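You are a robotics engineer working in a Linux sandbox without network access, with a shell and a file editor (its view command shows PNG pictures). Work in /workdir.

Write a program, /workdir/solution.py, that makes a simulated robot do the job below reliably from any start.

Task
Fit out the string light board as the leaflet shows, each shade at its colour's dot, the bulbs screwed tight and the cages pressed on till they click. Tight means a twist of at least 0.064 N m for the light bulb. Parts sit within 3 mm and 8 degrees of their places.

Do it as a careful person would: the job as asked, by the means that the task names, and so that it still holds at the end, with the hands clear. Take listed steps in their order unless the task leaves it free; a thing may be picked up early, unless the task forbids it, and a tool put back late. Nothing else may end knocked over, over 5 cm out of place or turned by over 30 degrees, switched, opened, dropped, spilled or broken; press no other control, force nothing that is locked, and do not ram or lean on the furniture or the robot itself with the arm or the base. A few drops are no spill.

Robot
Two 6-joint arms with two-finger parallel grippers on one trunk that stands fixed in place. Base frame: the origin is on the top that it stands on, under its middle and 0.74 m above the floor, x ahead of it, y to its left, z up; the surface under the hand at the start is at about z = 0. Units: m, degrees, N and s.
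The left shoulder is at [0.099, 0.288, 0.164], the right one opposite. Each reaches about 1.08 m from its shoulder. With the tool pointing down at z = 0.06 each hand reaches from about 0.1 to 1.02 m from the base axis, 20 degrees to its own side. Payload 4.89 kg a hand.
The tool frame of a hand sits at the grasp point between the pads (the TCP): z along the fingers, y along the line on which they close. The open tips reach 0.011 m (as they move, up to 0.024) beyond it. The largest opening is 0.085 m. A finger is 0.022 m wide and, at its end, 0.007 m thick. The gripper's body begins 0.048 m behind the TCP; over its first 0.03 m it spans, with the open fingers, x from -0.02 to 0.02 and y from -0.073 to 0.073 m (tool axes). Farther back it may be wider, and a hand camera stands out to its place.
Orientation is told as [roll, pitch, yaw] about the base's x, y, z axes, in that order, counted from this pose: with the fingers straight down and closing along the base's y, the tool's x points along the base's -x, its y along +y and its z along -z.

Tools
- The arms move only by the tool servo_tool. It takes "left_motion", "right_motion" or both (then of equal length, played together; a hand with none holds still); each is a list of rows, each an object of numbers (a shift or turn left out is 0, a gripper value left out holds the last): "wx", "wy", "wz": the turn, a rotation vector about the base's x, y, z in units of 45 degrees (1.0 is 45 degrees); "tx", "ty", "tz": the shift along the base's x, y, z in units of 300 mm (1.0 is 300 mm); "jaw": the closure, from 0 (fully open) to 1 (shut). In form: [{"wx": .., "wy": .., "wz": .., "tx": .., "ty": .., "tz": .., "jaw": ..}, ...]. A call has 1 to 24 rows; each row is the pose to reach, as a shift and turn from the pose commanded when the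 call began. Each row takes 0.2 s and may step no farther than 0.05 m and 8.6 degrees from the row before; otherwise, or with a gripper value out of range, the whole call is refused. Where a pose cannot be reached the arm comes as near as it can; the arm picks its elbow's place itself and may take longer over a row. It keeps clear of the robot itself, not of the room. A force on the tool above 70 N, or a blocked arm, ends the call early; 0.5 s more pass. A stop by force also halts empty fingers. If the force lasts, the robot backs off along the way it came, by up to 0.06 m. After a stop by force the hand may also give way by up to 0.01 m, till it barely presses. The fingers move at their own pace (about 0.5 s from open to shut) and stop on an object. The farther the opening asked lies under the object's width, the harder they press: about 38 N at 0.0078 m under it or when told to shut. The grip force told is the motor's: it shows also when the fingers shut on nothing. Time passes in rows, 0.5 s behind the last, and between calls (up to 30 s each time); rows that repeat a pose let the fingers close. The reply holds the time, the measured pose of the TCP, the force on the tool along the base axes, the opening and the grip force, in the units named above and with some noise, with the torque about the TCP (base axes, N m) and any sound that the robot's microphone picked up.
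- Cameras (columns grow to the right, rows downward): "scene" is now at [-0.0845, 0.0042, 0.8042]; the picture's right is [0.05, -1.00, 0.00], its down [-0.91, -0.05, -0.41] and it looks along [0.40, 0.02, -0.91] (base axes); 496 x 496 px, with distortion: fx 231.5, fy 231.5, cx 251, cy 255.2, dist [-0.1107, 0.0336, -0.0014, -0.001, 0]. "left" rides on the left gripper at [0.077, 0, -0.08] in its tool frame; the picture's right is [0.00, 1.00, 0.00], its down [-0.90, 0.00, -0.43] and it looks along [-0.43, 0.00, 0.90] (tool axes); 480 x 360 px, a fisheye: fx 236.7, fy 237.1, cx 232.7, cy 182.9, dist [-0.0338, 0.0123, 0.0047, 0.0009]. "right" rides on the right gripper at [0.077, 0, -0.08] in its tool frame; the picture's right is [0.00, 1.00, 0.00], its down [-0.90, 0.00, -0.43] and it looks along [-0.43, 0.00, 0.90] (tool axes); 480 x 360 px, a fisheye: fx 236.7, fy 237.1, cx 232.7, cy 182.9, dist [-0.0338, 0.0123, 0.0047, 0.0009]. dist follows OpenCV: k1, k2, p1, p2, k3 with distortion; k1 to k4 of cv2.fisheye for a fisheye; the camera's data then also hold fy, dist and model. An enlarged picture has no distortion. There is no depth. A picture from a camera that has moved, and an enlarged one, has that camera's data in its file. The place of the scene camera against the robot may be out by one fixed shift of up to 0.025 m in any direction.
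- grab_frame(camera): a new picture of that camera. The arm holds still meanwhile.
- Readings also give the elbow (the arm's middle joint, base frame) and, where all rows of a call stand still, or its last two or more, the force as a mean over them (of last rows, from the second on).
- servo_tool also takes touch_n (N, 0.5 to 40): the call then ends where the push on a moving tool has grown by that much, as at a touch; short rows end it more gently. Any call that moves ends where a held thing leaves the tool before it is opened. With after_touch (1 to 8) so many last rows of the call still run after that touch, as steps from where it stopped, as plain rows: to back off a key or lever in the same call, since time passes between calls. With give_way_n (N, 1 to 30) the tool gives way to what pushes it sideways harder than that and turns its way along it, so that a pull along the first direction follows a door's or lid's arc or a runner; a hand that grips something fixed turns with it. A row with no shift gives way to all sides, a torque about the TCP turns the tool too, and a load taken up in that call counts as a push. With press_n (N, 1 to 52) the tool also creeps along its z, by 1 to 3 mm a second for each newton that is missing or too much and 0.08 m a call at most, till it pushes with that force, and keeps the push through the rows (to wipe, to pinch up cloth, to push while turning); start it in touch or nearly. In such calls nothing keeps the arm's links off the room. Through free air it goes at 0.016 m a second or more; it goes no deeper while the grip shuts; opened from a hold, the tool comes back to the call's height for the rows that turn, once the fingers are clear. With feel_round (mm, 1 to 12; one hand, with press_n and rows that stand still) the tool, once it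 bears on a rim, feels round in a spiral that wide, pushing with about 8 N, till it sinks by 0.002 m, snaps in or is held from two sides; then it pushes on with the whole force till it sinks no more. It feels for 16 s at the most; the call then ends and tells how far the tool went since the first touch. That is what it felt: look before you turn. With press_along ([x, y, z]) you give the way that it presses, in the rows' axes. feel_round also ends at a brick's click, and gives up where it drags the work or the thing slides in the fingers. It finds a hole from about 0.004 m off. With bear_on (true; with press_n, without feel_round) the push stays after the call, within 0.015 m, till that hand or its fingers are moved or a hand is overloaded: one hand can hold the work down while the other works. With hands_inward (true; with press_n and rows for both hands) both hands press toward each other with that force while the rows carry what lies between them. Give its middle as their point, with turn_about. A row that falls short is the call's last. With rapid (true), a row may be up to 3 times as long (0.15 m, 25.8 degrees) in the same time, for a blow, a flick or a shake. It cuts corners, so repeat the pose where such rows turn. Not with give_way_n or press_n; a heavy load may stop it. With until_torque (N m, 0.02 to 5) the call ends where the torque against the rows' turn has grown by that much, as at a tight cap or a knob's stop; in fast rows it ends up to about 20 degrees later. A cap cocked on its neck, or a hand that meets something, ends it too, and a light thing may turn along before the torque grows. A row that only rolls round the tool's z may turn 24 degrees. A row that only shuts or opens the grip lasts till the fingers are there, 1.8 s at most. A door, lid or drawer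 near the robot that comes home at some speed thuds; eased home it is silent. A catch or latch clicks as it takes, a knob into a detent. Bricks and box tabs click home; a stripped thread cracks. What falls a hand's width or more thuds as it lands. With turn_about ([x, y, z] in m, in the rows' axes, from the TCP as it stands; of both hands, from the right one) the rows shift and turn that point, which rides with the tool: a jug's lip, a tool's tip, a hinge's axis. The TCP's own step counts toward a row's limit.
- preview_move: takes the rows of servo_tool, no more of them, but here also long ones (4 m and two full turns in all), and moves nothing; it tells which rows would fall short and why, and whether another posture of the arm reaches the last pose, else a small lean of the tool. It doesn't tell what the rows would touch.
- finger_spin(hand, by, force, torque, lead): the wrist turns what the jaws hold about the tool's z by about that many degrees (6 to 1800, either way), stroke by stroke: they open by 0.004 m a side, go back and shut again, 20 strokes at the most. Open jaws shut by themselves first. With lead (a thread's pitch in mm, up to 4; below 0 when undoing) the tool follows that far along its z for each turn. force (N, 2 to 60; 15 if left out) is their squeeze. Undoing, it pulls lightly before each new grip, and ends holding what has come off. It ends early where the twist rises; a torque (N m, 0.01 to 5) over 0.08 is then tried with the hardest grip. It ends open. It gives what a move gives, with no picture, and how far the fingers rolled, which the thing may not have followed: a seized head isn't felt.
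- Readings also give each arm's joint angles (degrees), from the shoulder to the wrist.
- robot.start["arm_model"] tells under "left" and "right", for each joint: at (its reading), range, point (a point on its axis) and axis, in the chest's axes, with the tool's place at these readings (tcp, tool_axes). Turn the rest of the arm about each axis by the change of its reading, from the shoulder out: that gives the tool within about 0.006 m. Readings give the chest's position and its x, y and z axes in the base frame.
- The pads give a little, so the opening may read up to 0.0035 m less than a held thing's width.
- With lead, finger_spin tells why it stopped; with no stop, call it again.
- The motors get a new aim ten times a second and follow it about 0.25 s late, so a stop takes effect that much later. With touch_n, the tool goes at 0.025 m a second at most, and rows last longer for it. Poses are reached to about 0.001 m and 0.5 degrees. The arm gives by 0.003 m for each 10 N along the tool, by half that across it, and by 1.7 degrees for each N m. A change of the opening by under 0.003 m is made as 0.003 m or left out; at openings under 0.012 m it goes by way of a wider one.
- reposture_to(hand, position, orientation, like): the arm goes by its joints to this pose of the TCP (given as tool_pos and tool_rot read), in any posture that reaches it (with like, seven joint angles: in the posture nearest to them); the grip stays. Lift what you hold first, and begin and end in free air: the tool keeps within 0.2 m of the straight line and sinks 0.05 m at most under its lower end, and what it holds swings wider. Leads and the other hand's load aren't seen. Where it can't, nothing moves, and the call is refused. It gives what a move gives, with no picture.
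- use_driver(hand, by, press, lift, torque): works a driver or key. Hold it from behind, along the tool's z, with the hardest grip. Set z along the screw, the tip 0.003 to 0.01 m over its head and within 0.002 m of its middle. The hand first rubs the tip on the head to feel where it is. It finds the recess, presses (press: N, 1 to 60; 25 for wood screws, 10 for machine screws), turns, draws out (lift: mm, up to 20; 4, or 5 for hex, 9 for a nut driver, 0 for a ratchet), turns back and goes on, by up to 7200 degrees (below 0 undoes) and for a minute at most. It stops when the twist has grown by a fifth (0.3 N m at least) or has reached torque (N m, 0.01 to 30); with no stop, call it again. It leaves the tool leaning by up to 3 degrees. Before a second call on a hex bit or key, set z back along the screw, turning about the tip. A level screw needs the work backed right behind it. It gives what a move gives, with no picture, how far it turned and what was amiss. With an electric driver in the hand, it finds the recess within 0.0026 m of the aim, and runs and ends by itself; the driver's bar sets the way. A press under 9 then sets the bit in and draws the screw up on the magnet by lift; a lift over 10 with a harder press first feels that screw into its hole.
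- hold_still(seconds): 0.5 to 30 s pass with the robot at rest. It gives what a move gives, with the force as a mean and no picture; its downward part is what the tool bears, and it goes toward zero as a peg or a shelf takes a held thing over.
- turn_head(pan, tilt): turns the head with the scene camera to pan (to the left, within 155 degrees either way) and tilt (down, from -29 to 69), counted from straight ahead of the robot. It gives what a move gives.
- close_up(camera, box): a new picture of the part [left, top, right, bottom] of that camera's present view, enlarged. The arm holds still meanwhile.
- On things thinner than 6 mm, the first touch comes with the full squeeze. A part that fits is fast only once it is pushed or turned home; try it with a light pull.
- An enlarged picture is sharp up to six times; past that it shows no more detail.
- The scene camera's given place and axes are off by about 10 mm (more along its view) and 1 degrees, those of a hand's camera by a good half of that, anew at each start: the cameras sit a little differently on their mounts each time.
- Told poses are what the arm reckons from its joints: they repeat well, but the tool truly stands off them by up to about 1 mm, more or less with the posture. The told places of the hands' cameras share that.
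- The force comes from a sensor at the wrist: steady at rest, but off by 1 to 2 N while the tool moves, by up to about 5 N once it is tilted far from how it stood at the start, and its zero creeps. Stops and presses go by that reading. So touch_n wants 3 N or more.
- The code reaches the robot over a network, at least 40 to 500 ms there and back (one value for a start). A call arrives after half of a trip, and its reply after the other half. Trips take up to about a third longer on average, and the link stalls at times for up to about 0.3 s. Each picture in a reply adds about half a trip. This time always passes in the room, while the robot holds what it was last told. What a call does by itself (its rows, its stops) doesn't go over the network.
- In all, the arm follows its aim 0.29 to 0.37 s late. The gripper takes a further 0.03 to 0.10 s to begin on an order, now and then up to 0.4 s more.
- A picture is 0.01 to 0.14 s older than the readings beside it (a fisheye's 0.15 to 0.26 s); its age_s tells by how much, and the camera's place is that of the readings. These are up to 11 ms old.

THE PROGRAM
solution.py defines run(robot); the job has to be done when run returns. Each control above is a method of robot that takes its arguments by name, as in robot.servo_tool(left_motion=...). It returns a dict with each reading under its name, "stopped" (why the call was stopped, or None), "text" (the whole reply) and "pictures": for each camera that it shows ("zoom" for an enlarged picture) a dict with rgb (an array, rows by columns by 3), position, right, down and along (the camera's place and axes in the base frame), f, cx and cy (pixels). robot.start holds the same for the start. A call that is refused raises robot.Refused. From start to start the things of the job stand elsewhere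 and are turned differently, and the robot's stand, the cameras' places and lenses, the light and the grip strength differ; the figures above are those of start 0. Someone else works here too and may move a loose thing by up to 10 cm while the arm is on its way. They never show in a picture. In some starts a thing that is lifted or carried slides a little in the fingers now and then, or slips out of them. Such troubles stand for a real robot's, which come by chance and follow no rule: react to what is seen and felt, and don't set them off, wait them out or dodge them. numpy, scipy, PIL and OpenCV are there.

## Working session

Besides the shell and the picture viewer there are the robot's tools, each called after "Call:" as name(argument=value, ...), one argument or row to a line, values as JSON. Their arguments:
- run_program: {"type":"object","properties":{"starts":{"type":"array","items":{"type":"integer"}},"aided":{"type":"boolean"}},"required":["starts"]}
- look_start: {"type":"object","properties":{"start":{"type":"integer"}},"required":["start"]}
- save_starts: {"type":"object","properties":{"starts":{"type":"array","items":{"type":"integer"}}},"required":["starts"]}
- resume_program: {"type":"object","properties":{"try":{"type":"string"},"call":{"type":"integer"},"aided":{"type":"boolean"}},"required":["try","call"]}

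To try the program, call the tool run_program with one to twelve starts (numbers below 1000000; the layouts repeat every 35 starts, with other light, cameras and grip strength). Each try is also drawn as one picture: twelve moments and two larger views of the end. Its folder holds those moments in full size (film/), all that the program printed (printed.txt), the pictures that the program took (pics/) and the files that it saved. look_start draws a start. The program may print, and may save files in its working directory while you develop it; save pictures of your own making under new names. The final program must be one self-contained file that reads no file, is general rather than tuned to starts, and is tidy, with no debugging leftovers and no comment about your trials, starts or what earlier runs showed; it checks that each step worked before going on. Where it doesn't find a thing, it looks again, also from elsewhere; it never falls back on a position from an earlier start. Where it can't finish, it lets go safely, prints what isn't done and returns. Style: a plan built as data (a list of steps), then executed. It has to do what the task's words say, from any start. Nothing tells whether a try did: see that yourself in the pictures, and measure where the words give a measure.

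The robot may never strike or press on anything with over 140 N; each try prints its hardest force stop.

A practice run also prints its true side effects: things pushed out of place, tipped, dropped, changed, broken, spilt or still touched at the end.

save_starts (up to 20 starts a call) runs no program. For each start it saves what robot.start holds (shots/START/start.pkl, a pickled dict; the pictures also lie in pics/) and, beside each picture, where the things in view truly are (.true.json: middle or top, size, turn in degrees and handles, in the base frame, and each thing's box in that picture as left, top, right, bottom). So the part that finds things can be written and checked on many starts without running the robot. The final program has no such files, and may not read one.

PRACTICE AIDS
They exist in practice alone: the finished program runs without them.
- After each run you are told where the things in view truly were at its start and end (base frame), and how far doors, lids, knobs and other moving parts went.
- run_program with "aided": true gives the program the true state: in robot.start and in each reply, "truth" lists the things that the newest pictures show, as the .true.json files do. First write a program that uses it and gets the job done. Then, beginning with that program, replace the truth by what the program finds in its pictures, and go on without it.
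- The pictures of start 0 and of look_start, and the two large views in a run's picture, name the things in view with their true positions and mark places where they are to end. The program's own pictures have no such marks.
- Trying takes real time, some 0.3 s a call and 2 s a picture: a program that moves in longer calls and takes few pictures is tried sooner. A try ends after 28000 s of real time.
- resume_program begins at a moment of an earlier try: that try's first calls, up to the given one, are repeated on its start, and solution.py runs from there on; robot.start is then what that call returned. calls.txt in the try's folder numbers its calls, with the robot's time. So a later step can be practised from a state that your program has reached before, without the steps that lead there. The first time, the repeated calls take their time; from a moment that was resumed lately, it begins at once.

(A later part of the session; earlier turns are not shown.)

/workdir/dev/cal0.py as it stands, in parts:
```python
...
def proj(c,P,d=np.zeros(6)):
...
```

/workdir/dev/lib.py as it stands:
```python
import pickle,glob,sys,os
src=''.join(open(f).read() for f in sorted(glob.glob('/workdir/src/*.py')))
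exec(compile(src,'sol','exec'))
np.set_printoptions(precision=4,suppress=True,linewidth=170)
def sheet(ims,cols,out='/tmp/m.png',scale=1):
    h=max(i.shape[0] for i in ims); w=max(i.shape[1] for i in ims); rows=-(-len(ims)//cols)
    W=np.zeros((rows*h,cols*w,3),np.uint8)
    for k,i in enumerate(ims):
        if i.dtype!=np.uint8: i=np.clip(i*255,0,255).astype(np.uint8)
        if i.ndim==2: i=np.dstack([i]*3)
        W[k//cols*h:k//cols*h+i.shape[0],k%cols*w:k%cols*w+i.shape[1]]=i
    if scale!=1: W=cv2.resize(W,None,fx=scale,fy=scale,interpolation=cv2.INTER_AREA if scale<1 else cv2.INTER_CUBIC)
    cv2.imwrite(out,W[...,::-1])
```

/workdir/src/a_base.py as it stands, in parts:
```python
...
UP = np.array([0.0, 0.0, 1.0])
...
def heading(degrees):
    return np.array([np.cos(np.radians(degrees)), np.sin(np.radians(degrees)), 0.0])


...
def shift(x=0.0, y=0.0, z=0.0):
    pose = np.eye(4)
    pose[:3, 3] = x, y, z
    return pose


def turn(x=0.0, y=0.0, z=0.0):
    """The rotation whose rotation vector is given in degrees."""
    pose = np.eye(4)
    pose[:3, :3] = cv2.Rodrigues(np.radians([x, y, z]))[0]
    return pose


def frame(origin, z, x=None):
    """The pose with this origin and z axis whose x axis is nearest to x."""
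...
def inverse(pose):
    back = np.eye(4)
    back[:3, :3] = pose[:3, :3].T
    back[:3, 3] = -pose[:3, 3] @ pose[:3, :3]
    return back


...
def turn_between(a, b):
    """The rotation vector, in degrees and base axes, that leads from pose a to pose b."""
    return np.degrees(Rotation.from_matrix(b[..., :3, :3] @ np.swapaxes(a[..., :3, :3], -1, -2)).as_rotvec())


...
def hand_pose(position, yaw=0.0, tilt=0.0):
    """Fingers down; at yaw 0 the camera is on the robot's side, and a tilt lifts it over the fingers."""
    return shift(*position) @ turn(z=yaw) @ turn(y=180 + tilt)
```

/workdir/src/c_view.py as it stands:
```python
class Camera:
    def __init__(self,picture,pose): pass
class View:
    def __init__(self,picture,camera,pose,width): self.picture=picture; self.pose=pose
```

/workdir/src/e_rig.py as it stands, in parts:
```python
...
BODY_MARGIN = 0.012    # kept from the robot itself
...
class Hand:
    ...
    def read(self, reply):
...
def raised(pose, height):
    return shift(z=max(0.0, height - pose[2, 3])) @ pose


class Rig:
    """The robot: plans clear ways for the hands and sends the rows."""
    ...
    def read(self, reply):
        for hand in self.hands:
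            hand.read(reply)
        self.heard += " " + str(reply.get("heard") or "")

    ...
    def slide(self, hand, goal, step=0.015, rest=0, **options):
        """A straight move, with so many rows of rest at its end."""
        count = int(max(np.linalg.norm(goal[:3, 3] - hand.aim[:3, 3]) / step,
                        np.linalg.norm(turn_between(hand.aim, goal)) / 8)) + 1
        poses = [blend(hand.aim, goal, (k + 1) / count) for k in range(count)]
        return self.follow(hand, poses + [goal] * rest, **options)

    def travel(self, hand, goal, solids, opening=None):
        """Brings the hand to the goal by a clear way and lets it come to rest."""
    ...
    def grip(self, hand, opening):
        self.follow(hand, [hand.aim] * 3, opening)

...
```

```bash
cd /workdir; cat > dev/x_hand.py <<'EOF'
import sys,pickle
def run(robot):
    sys.stdout=open('log.txt','w')
    D=dict(views=[])
    try: go(robot,D)
    finally: sys.stdout.flush(); pickle.dump(D,open('data.pkl','wb'))
def go(robot,D):
    global BODY_MARGIN
    rig=Rig(robot); L,R=rig.hands
    def prev(h,P):
        rows=[dict(zip(("wx","wy","wz","tx","ty","tz"),map(float,np.r_[turn_between(h.aim,p)/45,(p[:3,3]-h.aim[:3,3])/0.3]))) for p in P]
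        return robot.preview_move(**{h.name+'_motion':rows})['text'][:200]
    def shot(h,tag):
        r=robot.grab_frame(camera=h.name); D['views'].append((h.name,h.pose,h.width,r['pictures'][h.name],r.get('truth')))
        print(tag,[(t['name'],t['centre'],t['tilt'],t['yaw']) for t in r['truth'] if t['centre'][2]>0.05 or t['name'][-4:] in('cage','bulb') and t['centre'][0]<0.28],L.width,L.squeeze,L.force,R.width,R.squeeze,R.force)
    for h in rig.hands: rig.slide(h,raised(h.aim,0.36),0.045)
    for h in rig.hands: rig.travel(h,hand_pose((0.40,0.45*h.side,0.36)),[])
    for name,c,yaw,at,w,top,spot in (('cage',np.array([0.343,0.301,0.0255]),176,-0.028,0.051,0.022,(0.27,-0.2,0.0385)),('bulb',np.array([0.469,0.101,0.0185]),-22,-0.019,0.029,0.027,(0.2,-0.18,0.05))):
        a=heading(yaw); part=frame(c,a,UP)
        G=frame((c+at*a)*[1,1,0]+[0,0,0.026],-UP,-a)
        rig.travel(L,raised(G,0.3),[],w+0.022); rig.slide(L,raised(G,0.12),0.04,rest=2); shot(L,'hover')
        rig.slide(L,G,0.01,touch_n=8); rig.grip(L,w-0.006); shot(L,'grip')
        grasp=inverse(L.aim)@part
        rig.slide(L,raised(G,0.2),0.03); shot(L,'lift')
        H=frame((0.27,0,0.17),(0,-1,1),(0,1,1))
        rig.travel(L,H@inverse(grasp),[]); shot(L,'offer')
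        took=False
        for spin in (180,135,-135,90,-90,45,-45):
            T=H@turn(z=spin)@shift(z=top)@turn(x=180)
            try: rig.travel(R,T@shift(z=-0.09),[],(0.051 if name=='cage' else 0.037)+0.02)
            except Setback as e: print(spin,e); continue
            t=prev(R,[T@shift(z=-z) for z in np.linspace(0.05,-0.01,13)]); print(name,spin,t); shot(R,'recv')
        T=H@turn(z=180)@shift(z=top)@turn(x=180)
        try:
            rig.travel(R,T@shift(z=-0.09),[]); rig.slide(R,T,0.01,touch_n=8); shot(R,'in')
            rig.grip(R,(0.051 if name=='cage' else 0.037)-0.006); shot(R,'both')
            rig.grip(L,w+0.015); rig.slide(L,L.aim@shift(z=-0.06),0.02); shot(R,'taken')
            rig.travel(L,hand_pose((0.40,0.45,0.36)),[])
            rig.travel(R,hand_pose((spot[0],spot[1],0.15)),[]); shot(R,'upright')
            rig.slide(R,hand_pose((spot[0],spot[1],spot[2]+top)),0.01); rig.grip(R,0.08); rig.slide(R,raised(R.aim,0.2),0.04); shot(R,'down')
        except Setback as e: print('fail',e); rig.slide(R,T@shift(z=-0.09)); rig.travel(R,hand_pose((0.40,-0.45,0.36)),[]); rig.travel(L,raised(G,0.2),[]); rig.slide(L,G); rig.grip(L,0.08); rig.slide(L,raised(G,0.3))
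        rig.travel(R,hand_pose((0.40,-0.45,0.36)),[])
EOF
cat src/a_base.py src/b_arm.py src/c_view.py src/e_rig.py dev/x_hand.py > solution.py
```

```text
(no output)
```

Call:
run_program(
  starts=[2],
  aided=true,
)

```text
start 2: the program crashed; ended at 8 s after 4 calls; force stops 0; side effects: none; picture: runs/011_start2/film.png
truly, at the start (base frame, m): light board middle [0.37, -0.07, 0.031], turned -90.0 degrees; sealing ring middle [0.103, -0.017, 0.004], turned -71.0 degrees; red shade middle [0.23, -0.425, 0.009], turned 158.0 degrees; sealing ring middle [0.194, -0.031, 0.004], turned -128.0 degrees; yellow shade middle [0.207, 0.159, 0.009], turned 95.0 degrees; sealing ring middle [0.27, -0.033, 0.004], turned 141.0 degrees; green shade middle [0.254, 0.236, 0.009], turned -87.0 degrees; sealing ring middle [0.274, -0.13, 0.004], turned 16.0 degrees; blue shade middle [0.24, -0.275, 0.009], turned -110.0 degrees; sealing ring middle [0.182, -0.118, 0.004], turned -82.0 degrees; pink shade middle [0.128, 0.266, 0.009], turned -111.0 degrees; light bulb middle [0.469, 0.101, 0.019], turned 158.0 degrees; bulb cage middle [0.365, 0.235, 0.038], turned -90.0 degrees; light bulb middle [0.468, -0.029, 0.044], turned -89.0 degrees; bulb cage middle [0.343, 0.301, 0.025], turned 176.0 degrees; light bulb middle [0.469, -0.087, 0.044], turned -89.0 degrees
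truly, at the end (base frame, m): light board middle [0.37, -0.07, 0.031], turned -90.0 degrees; sealing ring middle [0.103, -0.017, 0.004], turned -71.0 degrees; red shade middle [0.23, -0.425, 0.009], turned 158.0 degrees; sealing ring middle [0.194, -0.031, 0.004], turned -128.0 degrees; yellow shade middle [0.207, 0.159, 0.009], turned 95.0 degrees; sealing ring middle [0.27, -0.033, 0.004], turned 141.0 degrees; green shade middle [0.254, 0.236, 0.009], turned -87.0 degrees; sealing ring middle [0.274, -0.13, 0.004], turned 16.0 degrees; blue shade middle [0.24, -0.275, 0.009], turned -110.0 degrees; sealing ring middle [0.182, -0.118, 0.004], turned -82.0 degrees; pink shade middle [0.128, 0.266, 0.009], turned -111.0 degrees; light bulb middle [0.469, 0.101, 0.019], turned 158.0 degrees; bulb cage middle [0.365, 0.235, 0.038], turned -90.0 degrees; light bulb middle [0.468, -0.029, 0.044], turned -89.0 degrees; bulb cage middle [0.343, 0.301, 0.025], turned 176.0 degrees; light bulb middle [0.469, -0.087, 0.044], turned -89.0 degrees
Traceback (most recent call last):
  File "solution.py", line 405, in run
    try: go(robot,D)
         ~~^^^^^^^^^
  File "solution.py", line 421, in go
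    rig.travel(L,raised(G,0.3),[],w+0.022); rig.slide(L,raised(G,0.12),0.04,rest=2); shot(L,'hover')
    ~~~~~~~~~~^^^^^^^^^^^^^^^^^^^^^^^^^^^^
  File "solution.py", line 382, in travel
    raise Setback(f"no clear way for the {hand.name} hand")
<run_path>.Setback: no clear way for the left hand
```

```bash
cd /workdir; cut -c1-250 runs/011_start2/log.txt
```

```text
(no output)
```

```bash
cd /workdir; sed -i "s/G=frame((c+at\*a)\*\[1,1,0\]+\[0,0,0.026\],-UP,-a)/G=frame((c+at*a)*[1,1,0]+[0,0,0.026],-UP,a if name=='cage' else -a)/" dev/x_hand.py; cat src/a_base.py src/b_arm.py src/c_view.py src/e_rig.py dev/x_hand.py > solution.py
```

```text
(no output)
```

Call:
run_program(
  starts=[2],
  aided=true,
)

```text
start 2: the program ran to its end; ended at 207 s after 101 calls; force stops 0; side effects: none; picture: runs/012_start2/film.png
truly, at the start (base frame, m): light board middle [0.37, -0.07, 0.031], turned -90.0 degrees; sealing ring middle [0.103, -0.017, 0.004], turned -71.0 degrees; red shade middle [0.23, -0.425, 0.009], turned 158.0 degrees; sealing ring middle [0.194, -0.031, 0.004], turned -128.0 degrees; yellow shade middle [0.207, 0.159, 0.009], turned 95.0 degrees; sealing ring middle [0.27, -0.033, 0.004], turned 141.0 degrees; green shade middle [0.254, 0.236, 0.009], turned -87.0 degrees; sealing ring middle [0.274, -0.13, 0.004], turned 16.0 degrees; blue shade middle [0.24, -0.275, 0.009], turned -110.0 degrees; sealing ring middle [0.182, -0.118, 0.004], turned -82.0 degrees; pink shade middle [0.128, 0.266, 0.009], turned -111.0 degrees; light bulb middle [0.469, 0.101, 0.019], turned 158.0 degrees; bulb cage middle [0.365, 0.235, 0.038], turned -90.0 degrees; light bulb middle [0.468, -0.029, 0.044], turned -89.0 degrees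; bulb cage middle [0.343, 0.301, 0.025], turned 176.0 degrees; light bulb middle [0.469, -0.087, 0.044], turned -89.0 degrees
truly, at the end (base frame, m): light board middle [0.37, -0.07, 0.031], turned -90.0 degrees; sealing ring middle [0.103, -0.017, 0.004], turned -71.0 degrees; red shade middle [0.23, -0.425, 0.009], turned 158.0 degrees; sealing ring middle [0.194, -0.031, 0.004], turned -128.0 degrees; yellow shade middle [0.207, 0.159, 0.009], turned 95.0 degrees; sealing ring middle [0.27, -0.033, 0.004], turned 141.0 degrees; green shade middle [0.254, 0.236, 0.009], turned -87.0 degrees; sealing ring middle [0.274, -0.13, 0.004], turned 16.0 degrees; blue shade middle [0.24, -0.275, 0.009], turned -110.0 degrees; sealing ring middle [0.182, -0.118, 0.004], turned -82.0 degrees; pink shade middle [0.128, 0.266, 0.009], turned -111.0 degrees; light bulb middle [0.2, -0.18, 0.037], turned 0.0 degrees; bulb cage middle [0.365, 0.223, 0.038], turned -90.0 degrees; light bulb middle [0.468, -0.029, 0.044], turned -89.0 degrees; bulb cage middle [0.269, -0.2, 0.038], turned -2.0 degrees; light bulb middle [0.469, -0.087, 0.044], turned -89.0 degrees
```

```bash
cd /workdir; cut -c1-250 runs/012_start2/log.txt
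```

```text
hover [] 0.0732 0.0 [ 0.47  0.04 -0.06] 0.0852 0.2 [ 0.2  -0.01  0.02]
grip [] 0.0501 19.5 [-0.13 -0.03  1.36] 0.0852 0.0 [ 0.23 -0.01 -0.02]
lift [('bulb cage', [0.343, 0.301, 0.18], 90, -84.0)] 0.0501 19.0 [-0.1 -0.4 -0.5] 0.0852 0.1 [ 0.5 -0.1  0. ]
offer [('bulb cage', [0.27, 0.0, 0.17], 45, 88.0)] 0.0501 19.9 [-0.07  0.    0.74] 0.0852 0.0 [0.22 0.06 0.01]
cage 180 every row is in reach
recv [('bulb cage', [0.27, 0.0, 0.17], 45, 88.0)] 0.0501 19.6 [-0.14  0.6   0.13] 0.0712 0.0 [-0.59 -1.54  0.9 ]
cage 135 every row is in reach
recv [('bulb cage', [0.27, 0.0, 0.17], 45, 88.0)] 0.0501 19.9 [-0.14  0.62  0.05] 0.0712 0.0 [-0.63 -1.69  0.15]
cage -135 every row is in reach
recv [('bulb cage', [0.27, 0.0, 0.17], 45, 88.0)] 0.0501 19.5 [-0.16  0.64  0.15] 0.0712 0.0 [-1.19 -1.39  0.11]
cage 90 every row is in reach
recv [('bulb cage', [0.27, 0.0, 0.17], 45, 88.0)] 0.0501 19.7 [-0.17  0.69  0.16] 0.0712 0.0 [-0.7  -1.57  0.43]
cage -90 every row is in reach
recv [('bulb cage', [0.27, 0.0, 0.17], 45, 88.0)] 0.0501 19.1 [-0.18  0.69  0.09] 0.0712 0.1 [-0.81 -1.6   0.34]
cage 45 every row is in reach
recv [('bulb cage', [0.27, 0.0, 0.169], 45, 88.0)] 0.0501 19.8 [-0.24  0.71  0.05] 0.0712 0.1 [-0.74 -1.52  0.28]
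cage -45 every row is in reach
recv [('bulb cage', [0.27, 0.0, 0.169], 45, 88.0)] 0.0501 19.3 [-0.2   0.69  0.05] 0.0712 0.1 [-0.93 -1.82  0.09]
in [('bulb cage', [0.27, 0.0, 0.169], 45, 88.0)] 0.0501 19.7 [-0.2  0.6  0.2] 0.0712 0.1 [-0.9 -1.4  0.1]
both [('bulb cage', [0.27, 0.0, 0.169], 45, 88.0)] 0.0497 19.2 [-0.56  1.24 -1.16] 0.0508 19.8 [-0.83 -2.04  1.61]
taken [('bulb cage', [0.27, 0.0, 0.168], 45, 88.0)] 0.066 0.1 [-0.2  0.7  0.2] 0.0508 20.2 [-1.2 -1.3  0.3]
upright [('bulb cage', [0.269, -0.2, 0.127], 0, -2.0)] 0.066 0.0 [-0.22 -0.1   0.11] 0.0508 19.3 [-0.43  0.05  0.27]
down [('bulb cage', [0.269, -0.2, 0.038], 0, -2.0)] 0.066 0.1 [-0.1 -0.2  0.2] 0.08 0.0 [ 0.3  0.2 -0.3]
hover [('bulb cage', [0.269, -0.2, 0.038], 0, -2.0)] 0.0508 0.0 [ 0.4  -0.02 -0.11] 0.08 0.1 [-0.08  0.11 -0.21]
grip [('bulb cage', [0.269, -0.2, 0.038], 0, -2.0)] 0.0289 20.0 [-0.38  0.28  0.75] 0.08 0.0 [-0.1   0.1  -0.21]
lift [('light bulb', [0.469, 0.101, 0.192], 89, 117.0), ('bulb cage', [0.269, -0.2, 0.038], 0, -2.0)] 0.0289 20.0 [-0.1  0.1 -0.3] 0.08 0.0 [-0.3  0.  -0.5]
offer [('light bulb', [0.27, 0.001, 0.17], 44, 89.0), ('bulb cage', [0.269, -0.2, 0.038], 0, -2.0)] 0.0289 20.1 [-0.3   0.4   0.46] 0.08 0.1 [-0.17  0.09 -0.19]
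bulb 180 every row is in reach
recv [('light bulb', [0.27, 0.001, 0.17], 44, 89.0), ('bulb cage', [0.269, -0.2, 0.038], 0, -2.0)] 0.0289 19.8 [-0.03  0.61  0.33] 0.0568 0.1 [-0.85 -1.72  0.96]
bulb 135 every row is in reach
recv [('light bulb', [0.27, 0.001, 0.17], 44, 89.0), ('bulb cage', [0.269, -0.2, 0.038], 0, -2.0)] 0.0289 19.4 [-0.03  0.64  0.3 ] 0.0568 0.0 [-0.86 -1.22  0.36]
bulb -135 every row is in reach
recv [('light bulb', [0.27, 0.001, 0.17], 44, 89.0), ('bulb cage', [0.269, -0.2, 0.038], 0, -2.0)] 0.0289 19.6 [-0.04  0.59  0.31] 0.0568 0.0 [-1.43 -1.64  0.43]
bulb 90 every row is in reach
recv [('light bulb', [0.27, 0.001, 0.17], 44, 89.0), ('bulb cage', [0.269, -0.2, 0.038], 0, -2.0)] 0.0289 19.4 [-0.07  0.55  0.31] 0.0568 0.1 [-1.19 -1.61  0.66]
-90 no clear way for the right hand
bulb 45 every row is in reach
recv [('light bulb', [0.27, 0.001, 0.17], 44, 89.0), ('bulb cage', [0.269, -0.2, 0.038], 0, -2.0)] 0.0289 19.5 [-0.03  0.56  0.27] 0.0568 0.0 [-1.35 -1.77  0.43]
bulb -45 every row is in reach
recv [('light bulb', [0.27, 0.001, 0.17], 44, 89.0), ('bulb cage', [0.269, -0.2, 0.038], 0, -2.0)] 0.0289 19.8 [-0.1   0.53  0.31] 0.0568 0.0 [-1.07 -1.59  0.11]
in [('light bulb', [0.27, 0.001, 0.17], 44, 89.0), ('bulb cage', [0.269, -0.2, 0.038], 0, -2.0)] 0.0289 19.4 [-0.1  0.6  0.2] 0.0568 0.1 [-2.  -1.8  0.8]
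both [('light bulb', [0.27, 0.001, 0.17], 44, 89.0), ('bulb cage', [0.269, -0.2, 0.038], 0, -2.0)] 0.0289 19.6 [-1.77  1.11 -0.08] 0.0368 20.0 [ 0.18 -2.3   1.11]
taken [('light bulb', [0.269, 0.001, 0.17], 44, 89.0), ('bulb cage', [0.269, -0.2, 0.038], 0, -2.0)] 0.0449 0.0 [-0.3  0.3  0.2] 0.0368 20.3 [-1.  -1.7  0.3]
upright [('light bulb', [0.2, -0.18, 0.122], 0, 0.0), ('bulb cage', [0.269, -0.2, 0.038], 0, -2.0)] 0.0449 0.0 [-0.4  -0.52  0.09] 0.0368 20.4 [0.07 0.12 0.31]
down [('light bulb', [0.2, -0.18, 0.037], 0, 0.0), ('bulb cage', [0.269, -0.2, 0.038], 0, -2.0)] 0.0449 0.1 [-0.3 -0.5  0. ] 0.0809 0.0 [-0.3  0.2  0. ]
```

```bash
cd /workdir; python3 - <<'EOF'
exec(open('dev/lib.py').read())
V=pickle.load(open('runs/012_start2/data.pkl','rb'))['views']
print(len(V))
sheet([V[i][3]['rgb'] for i in (1,4,5,7,11,14,17,20,21,23,26,29)],4,scale=0.85)
EOF
```

```text
31
```

View /tmp/m.png

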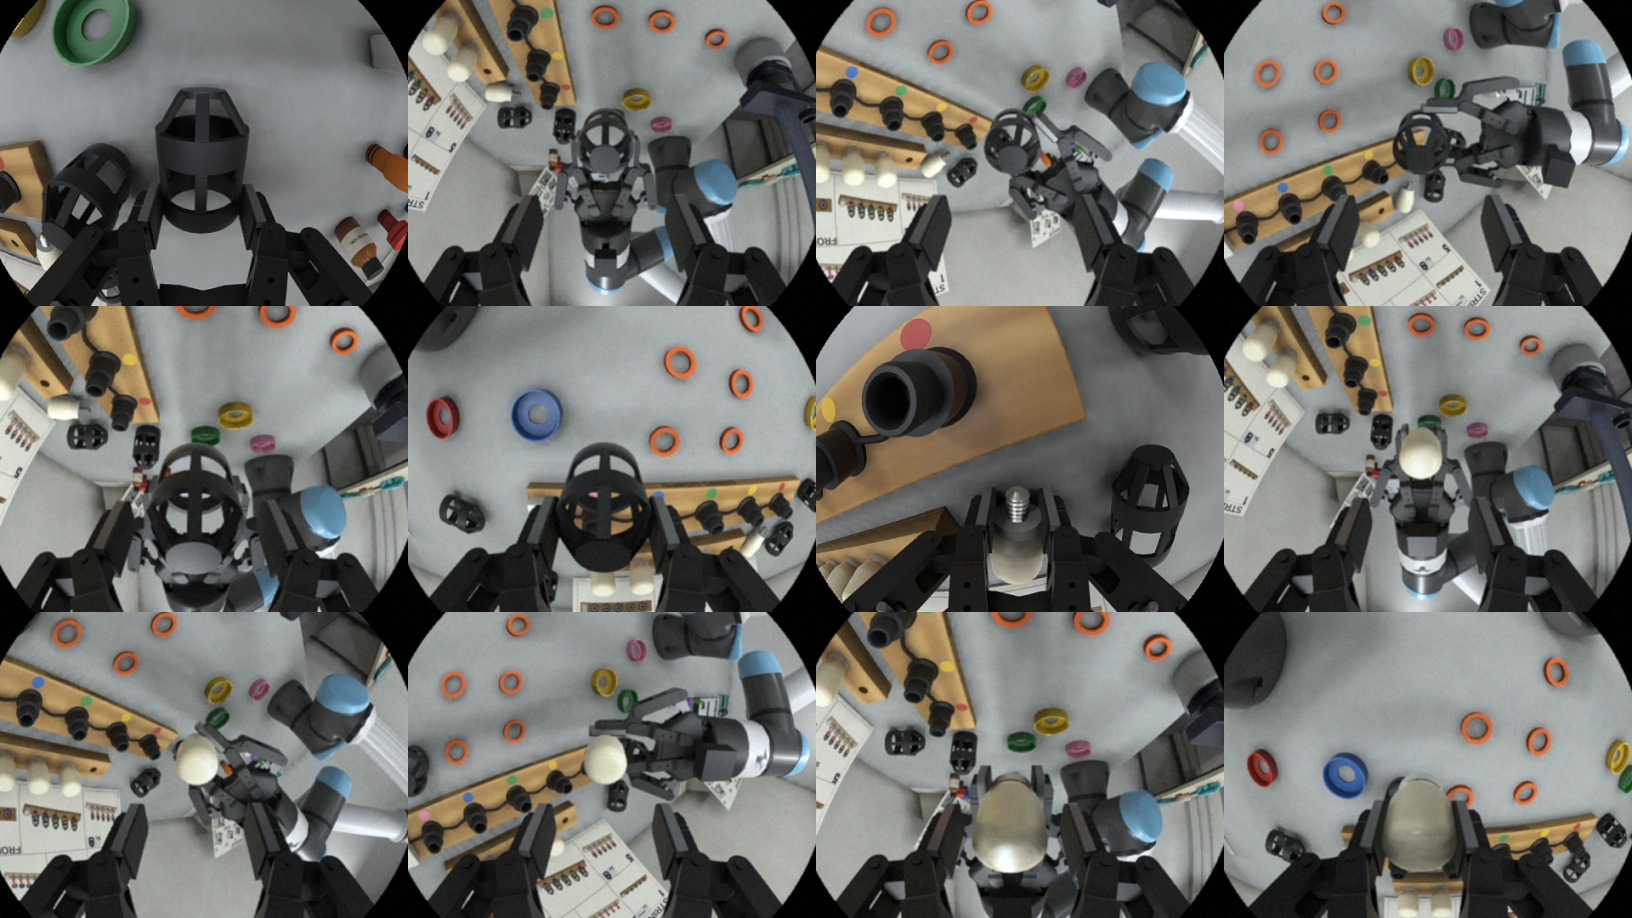

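```bash
cd /workdir; python3 - <<'EOF'
exec(open('dev/lib.py').read())
V=pickle.load(open('runs/010_start3/data.pkl','rb'))['views']
sheet([v[3]['rgb'] for v in V],4,scale=0.85)
sys.path.insert(0,'dev'); from cal0 import proj
import collections
S=collections.defaultdict(list)
for s in range(12):
    V=pickle.load(open(f'runs/010_start{s}/data.pkl','rb'))['views']
    row=[]
    for h,pose,w,c,T in V:
        im=cv2.GaussianBlur(c['rgb'].astype(np.float32),(0,0),0.7)
        g=np.stack(np.meshgrid(np.linspace(0.1,0.5,30),np.linspace(-0.5,0.5,50),[0.]),-1).reshape(-1,3); u=proj(c,g); ok=(u[:,0]>40)&(u[:,0]<440)&(u[:,1]>20)&(u[:,1]<220); u=u[ok].astype(int)
        px=im[u[:,1],u[:,0]]; wh=np.median(px,0); row.append(int(wh[1]))
        q=im/wh
        for t in T:
            n=t['name']; 
            if n=='light board': continue
            u=proj(c,np.array(t['centre'])); d=np.linalg.norm(np.array(t['centre'])-c['position'])
            if not(40<u[0]<440 and 20<u[1]<210): continue
            r=int(237/d*t['size'][0]/2)+2; P=q[int(u[1])-r:int(u[1])+r+1,int(u[0])-r:int(u[0])+r+1].reshape(-1,3)
            if len(P)<20: continue
            sat=(P.max(1)-P.min(1))/P.max(1)
            key=sat if n[-4:] in('ring','hade') else (P.sum(1) if 'bulb'==n[-4:] else -P.sum(1))
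            S[n].append(np.median(P[key>np.percentile(key,70)],0))
    print(s,row,(wh/wh[1]).round(2))
for n,v in S.items():
    v=np.array(v); hsv=cv2.cvtColor(v[None].astype(np.float32),cv2.COLOR_RGB2HSV)[0]; hsv[:,0]=(hsv[:,0]+60)%360-60
    print(n,len(v),np.percentile(hsv,[3,50,97],axis=0).T.round(2).tolist())
EOF
```

```text
0 [124, 131, 155, 139, 151, 154, 137, 161, 166, 155, 170, 161] [1.03 1.   0.95]
1 [129, 146, 152, 136, 140, 143, 129, 134, 142, 134, 150, 136] [1.   1.   0.98]
2 [139, 152, 149, 153, 154, 172, 145, 154, 161, 151, 154, 148] [0.98 1.   1.  ]
3 [140, 152, 156, 136, 157, 155, 164, 164, 184, 159, 161, 173] [0.95 1.   0.99]
4 [145, 151, 153, 158, 157, 170, 181, 170, 183, 158, 173, 177] [1.03 1.   0.98]
5 [169, 194, 171, 165, 173, 194, 165, 175, 180, 171, 152, 182] [0.99 1.   0.97]
6 [147, 143, 154, 160, 160, 165, 142, 155, 154, 139, 145, 160] [1.08 1.   0.93]
7 [138, 147, 162, 157, 162, 158, 128, 141, 140, 141, 141, 154] [1.02 1.   0.98]
8 [140, 147, 156, 133, 160, 166, 145, 155, 151, 134, 146, 147] [0.99 1.   0.97]
9 [171, 157, 160, 166, 156, 169, 161, 165, 163, 158, 184, 171] [1.01 1.   0.99]
10 [144, 150, 155, 157, 160, 170, 137, 144, 158, 146, 140, 154] [0.98 1.   1.02]
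11 [144, 156, 153, 142, 157, 147, 154, 160, 177, 142, 143, 152] [1.02 1.   0.97]
sealing ring 522 [[14.56, 16.92, 19.87], [0.4, 0.54, 0.6], [0.91, 1.12, 1.27]]
yellow shade 102 [[43.22, 45.24, 77.24], [0.39, 0.67, 0.74], [0.82, 1.02, 1.18]]
green shade 95 [[125.65, 130.6, 135.65], [0.25, 0.43, 0.52], [0.48, 0.63, 0.78]]
pink shade 82 [[-31.7, -26.45, -22.21], [0.25, 0.35, 0.39], [0.71, 0.96, 1.1]]
bulb cage 109 [[40.78, 201.82, 216.31], [0.02, 0.05, 0.09], [0.21, 0.27, 0.35]]
light bulb 188 [[46.8, 61.9, 211.33], [0.02, 0.07, 0.11], [1.37, 1.54, 1.64]]
red shade 74 [[-0.3, 1.78, 3.43], [0.37, 0.59, 0.68], [0.59, 0.8, 1.0]]
blue shade 91 [[212.37, 218.41, 220.83], [0.33, 0.6, 0.67], [0.53, 0.77, 1.01]]
```

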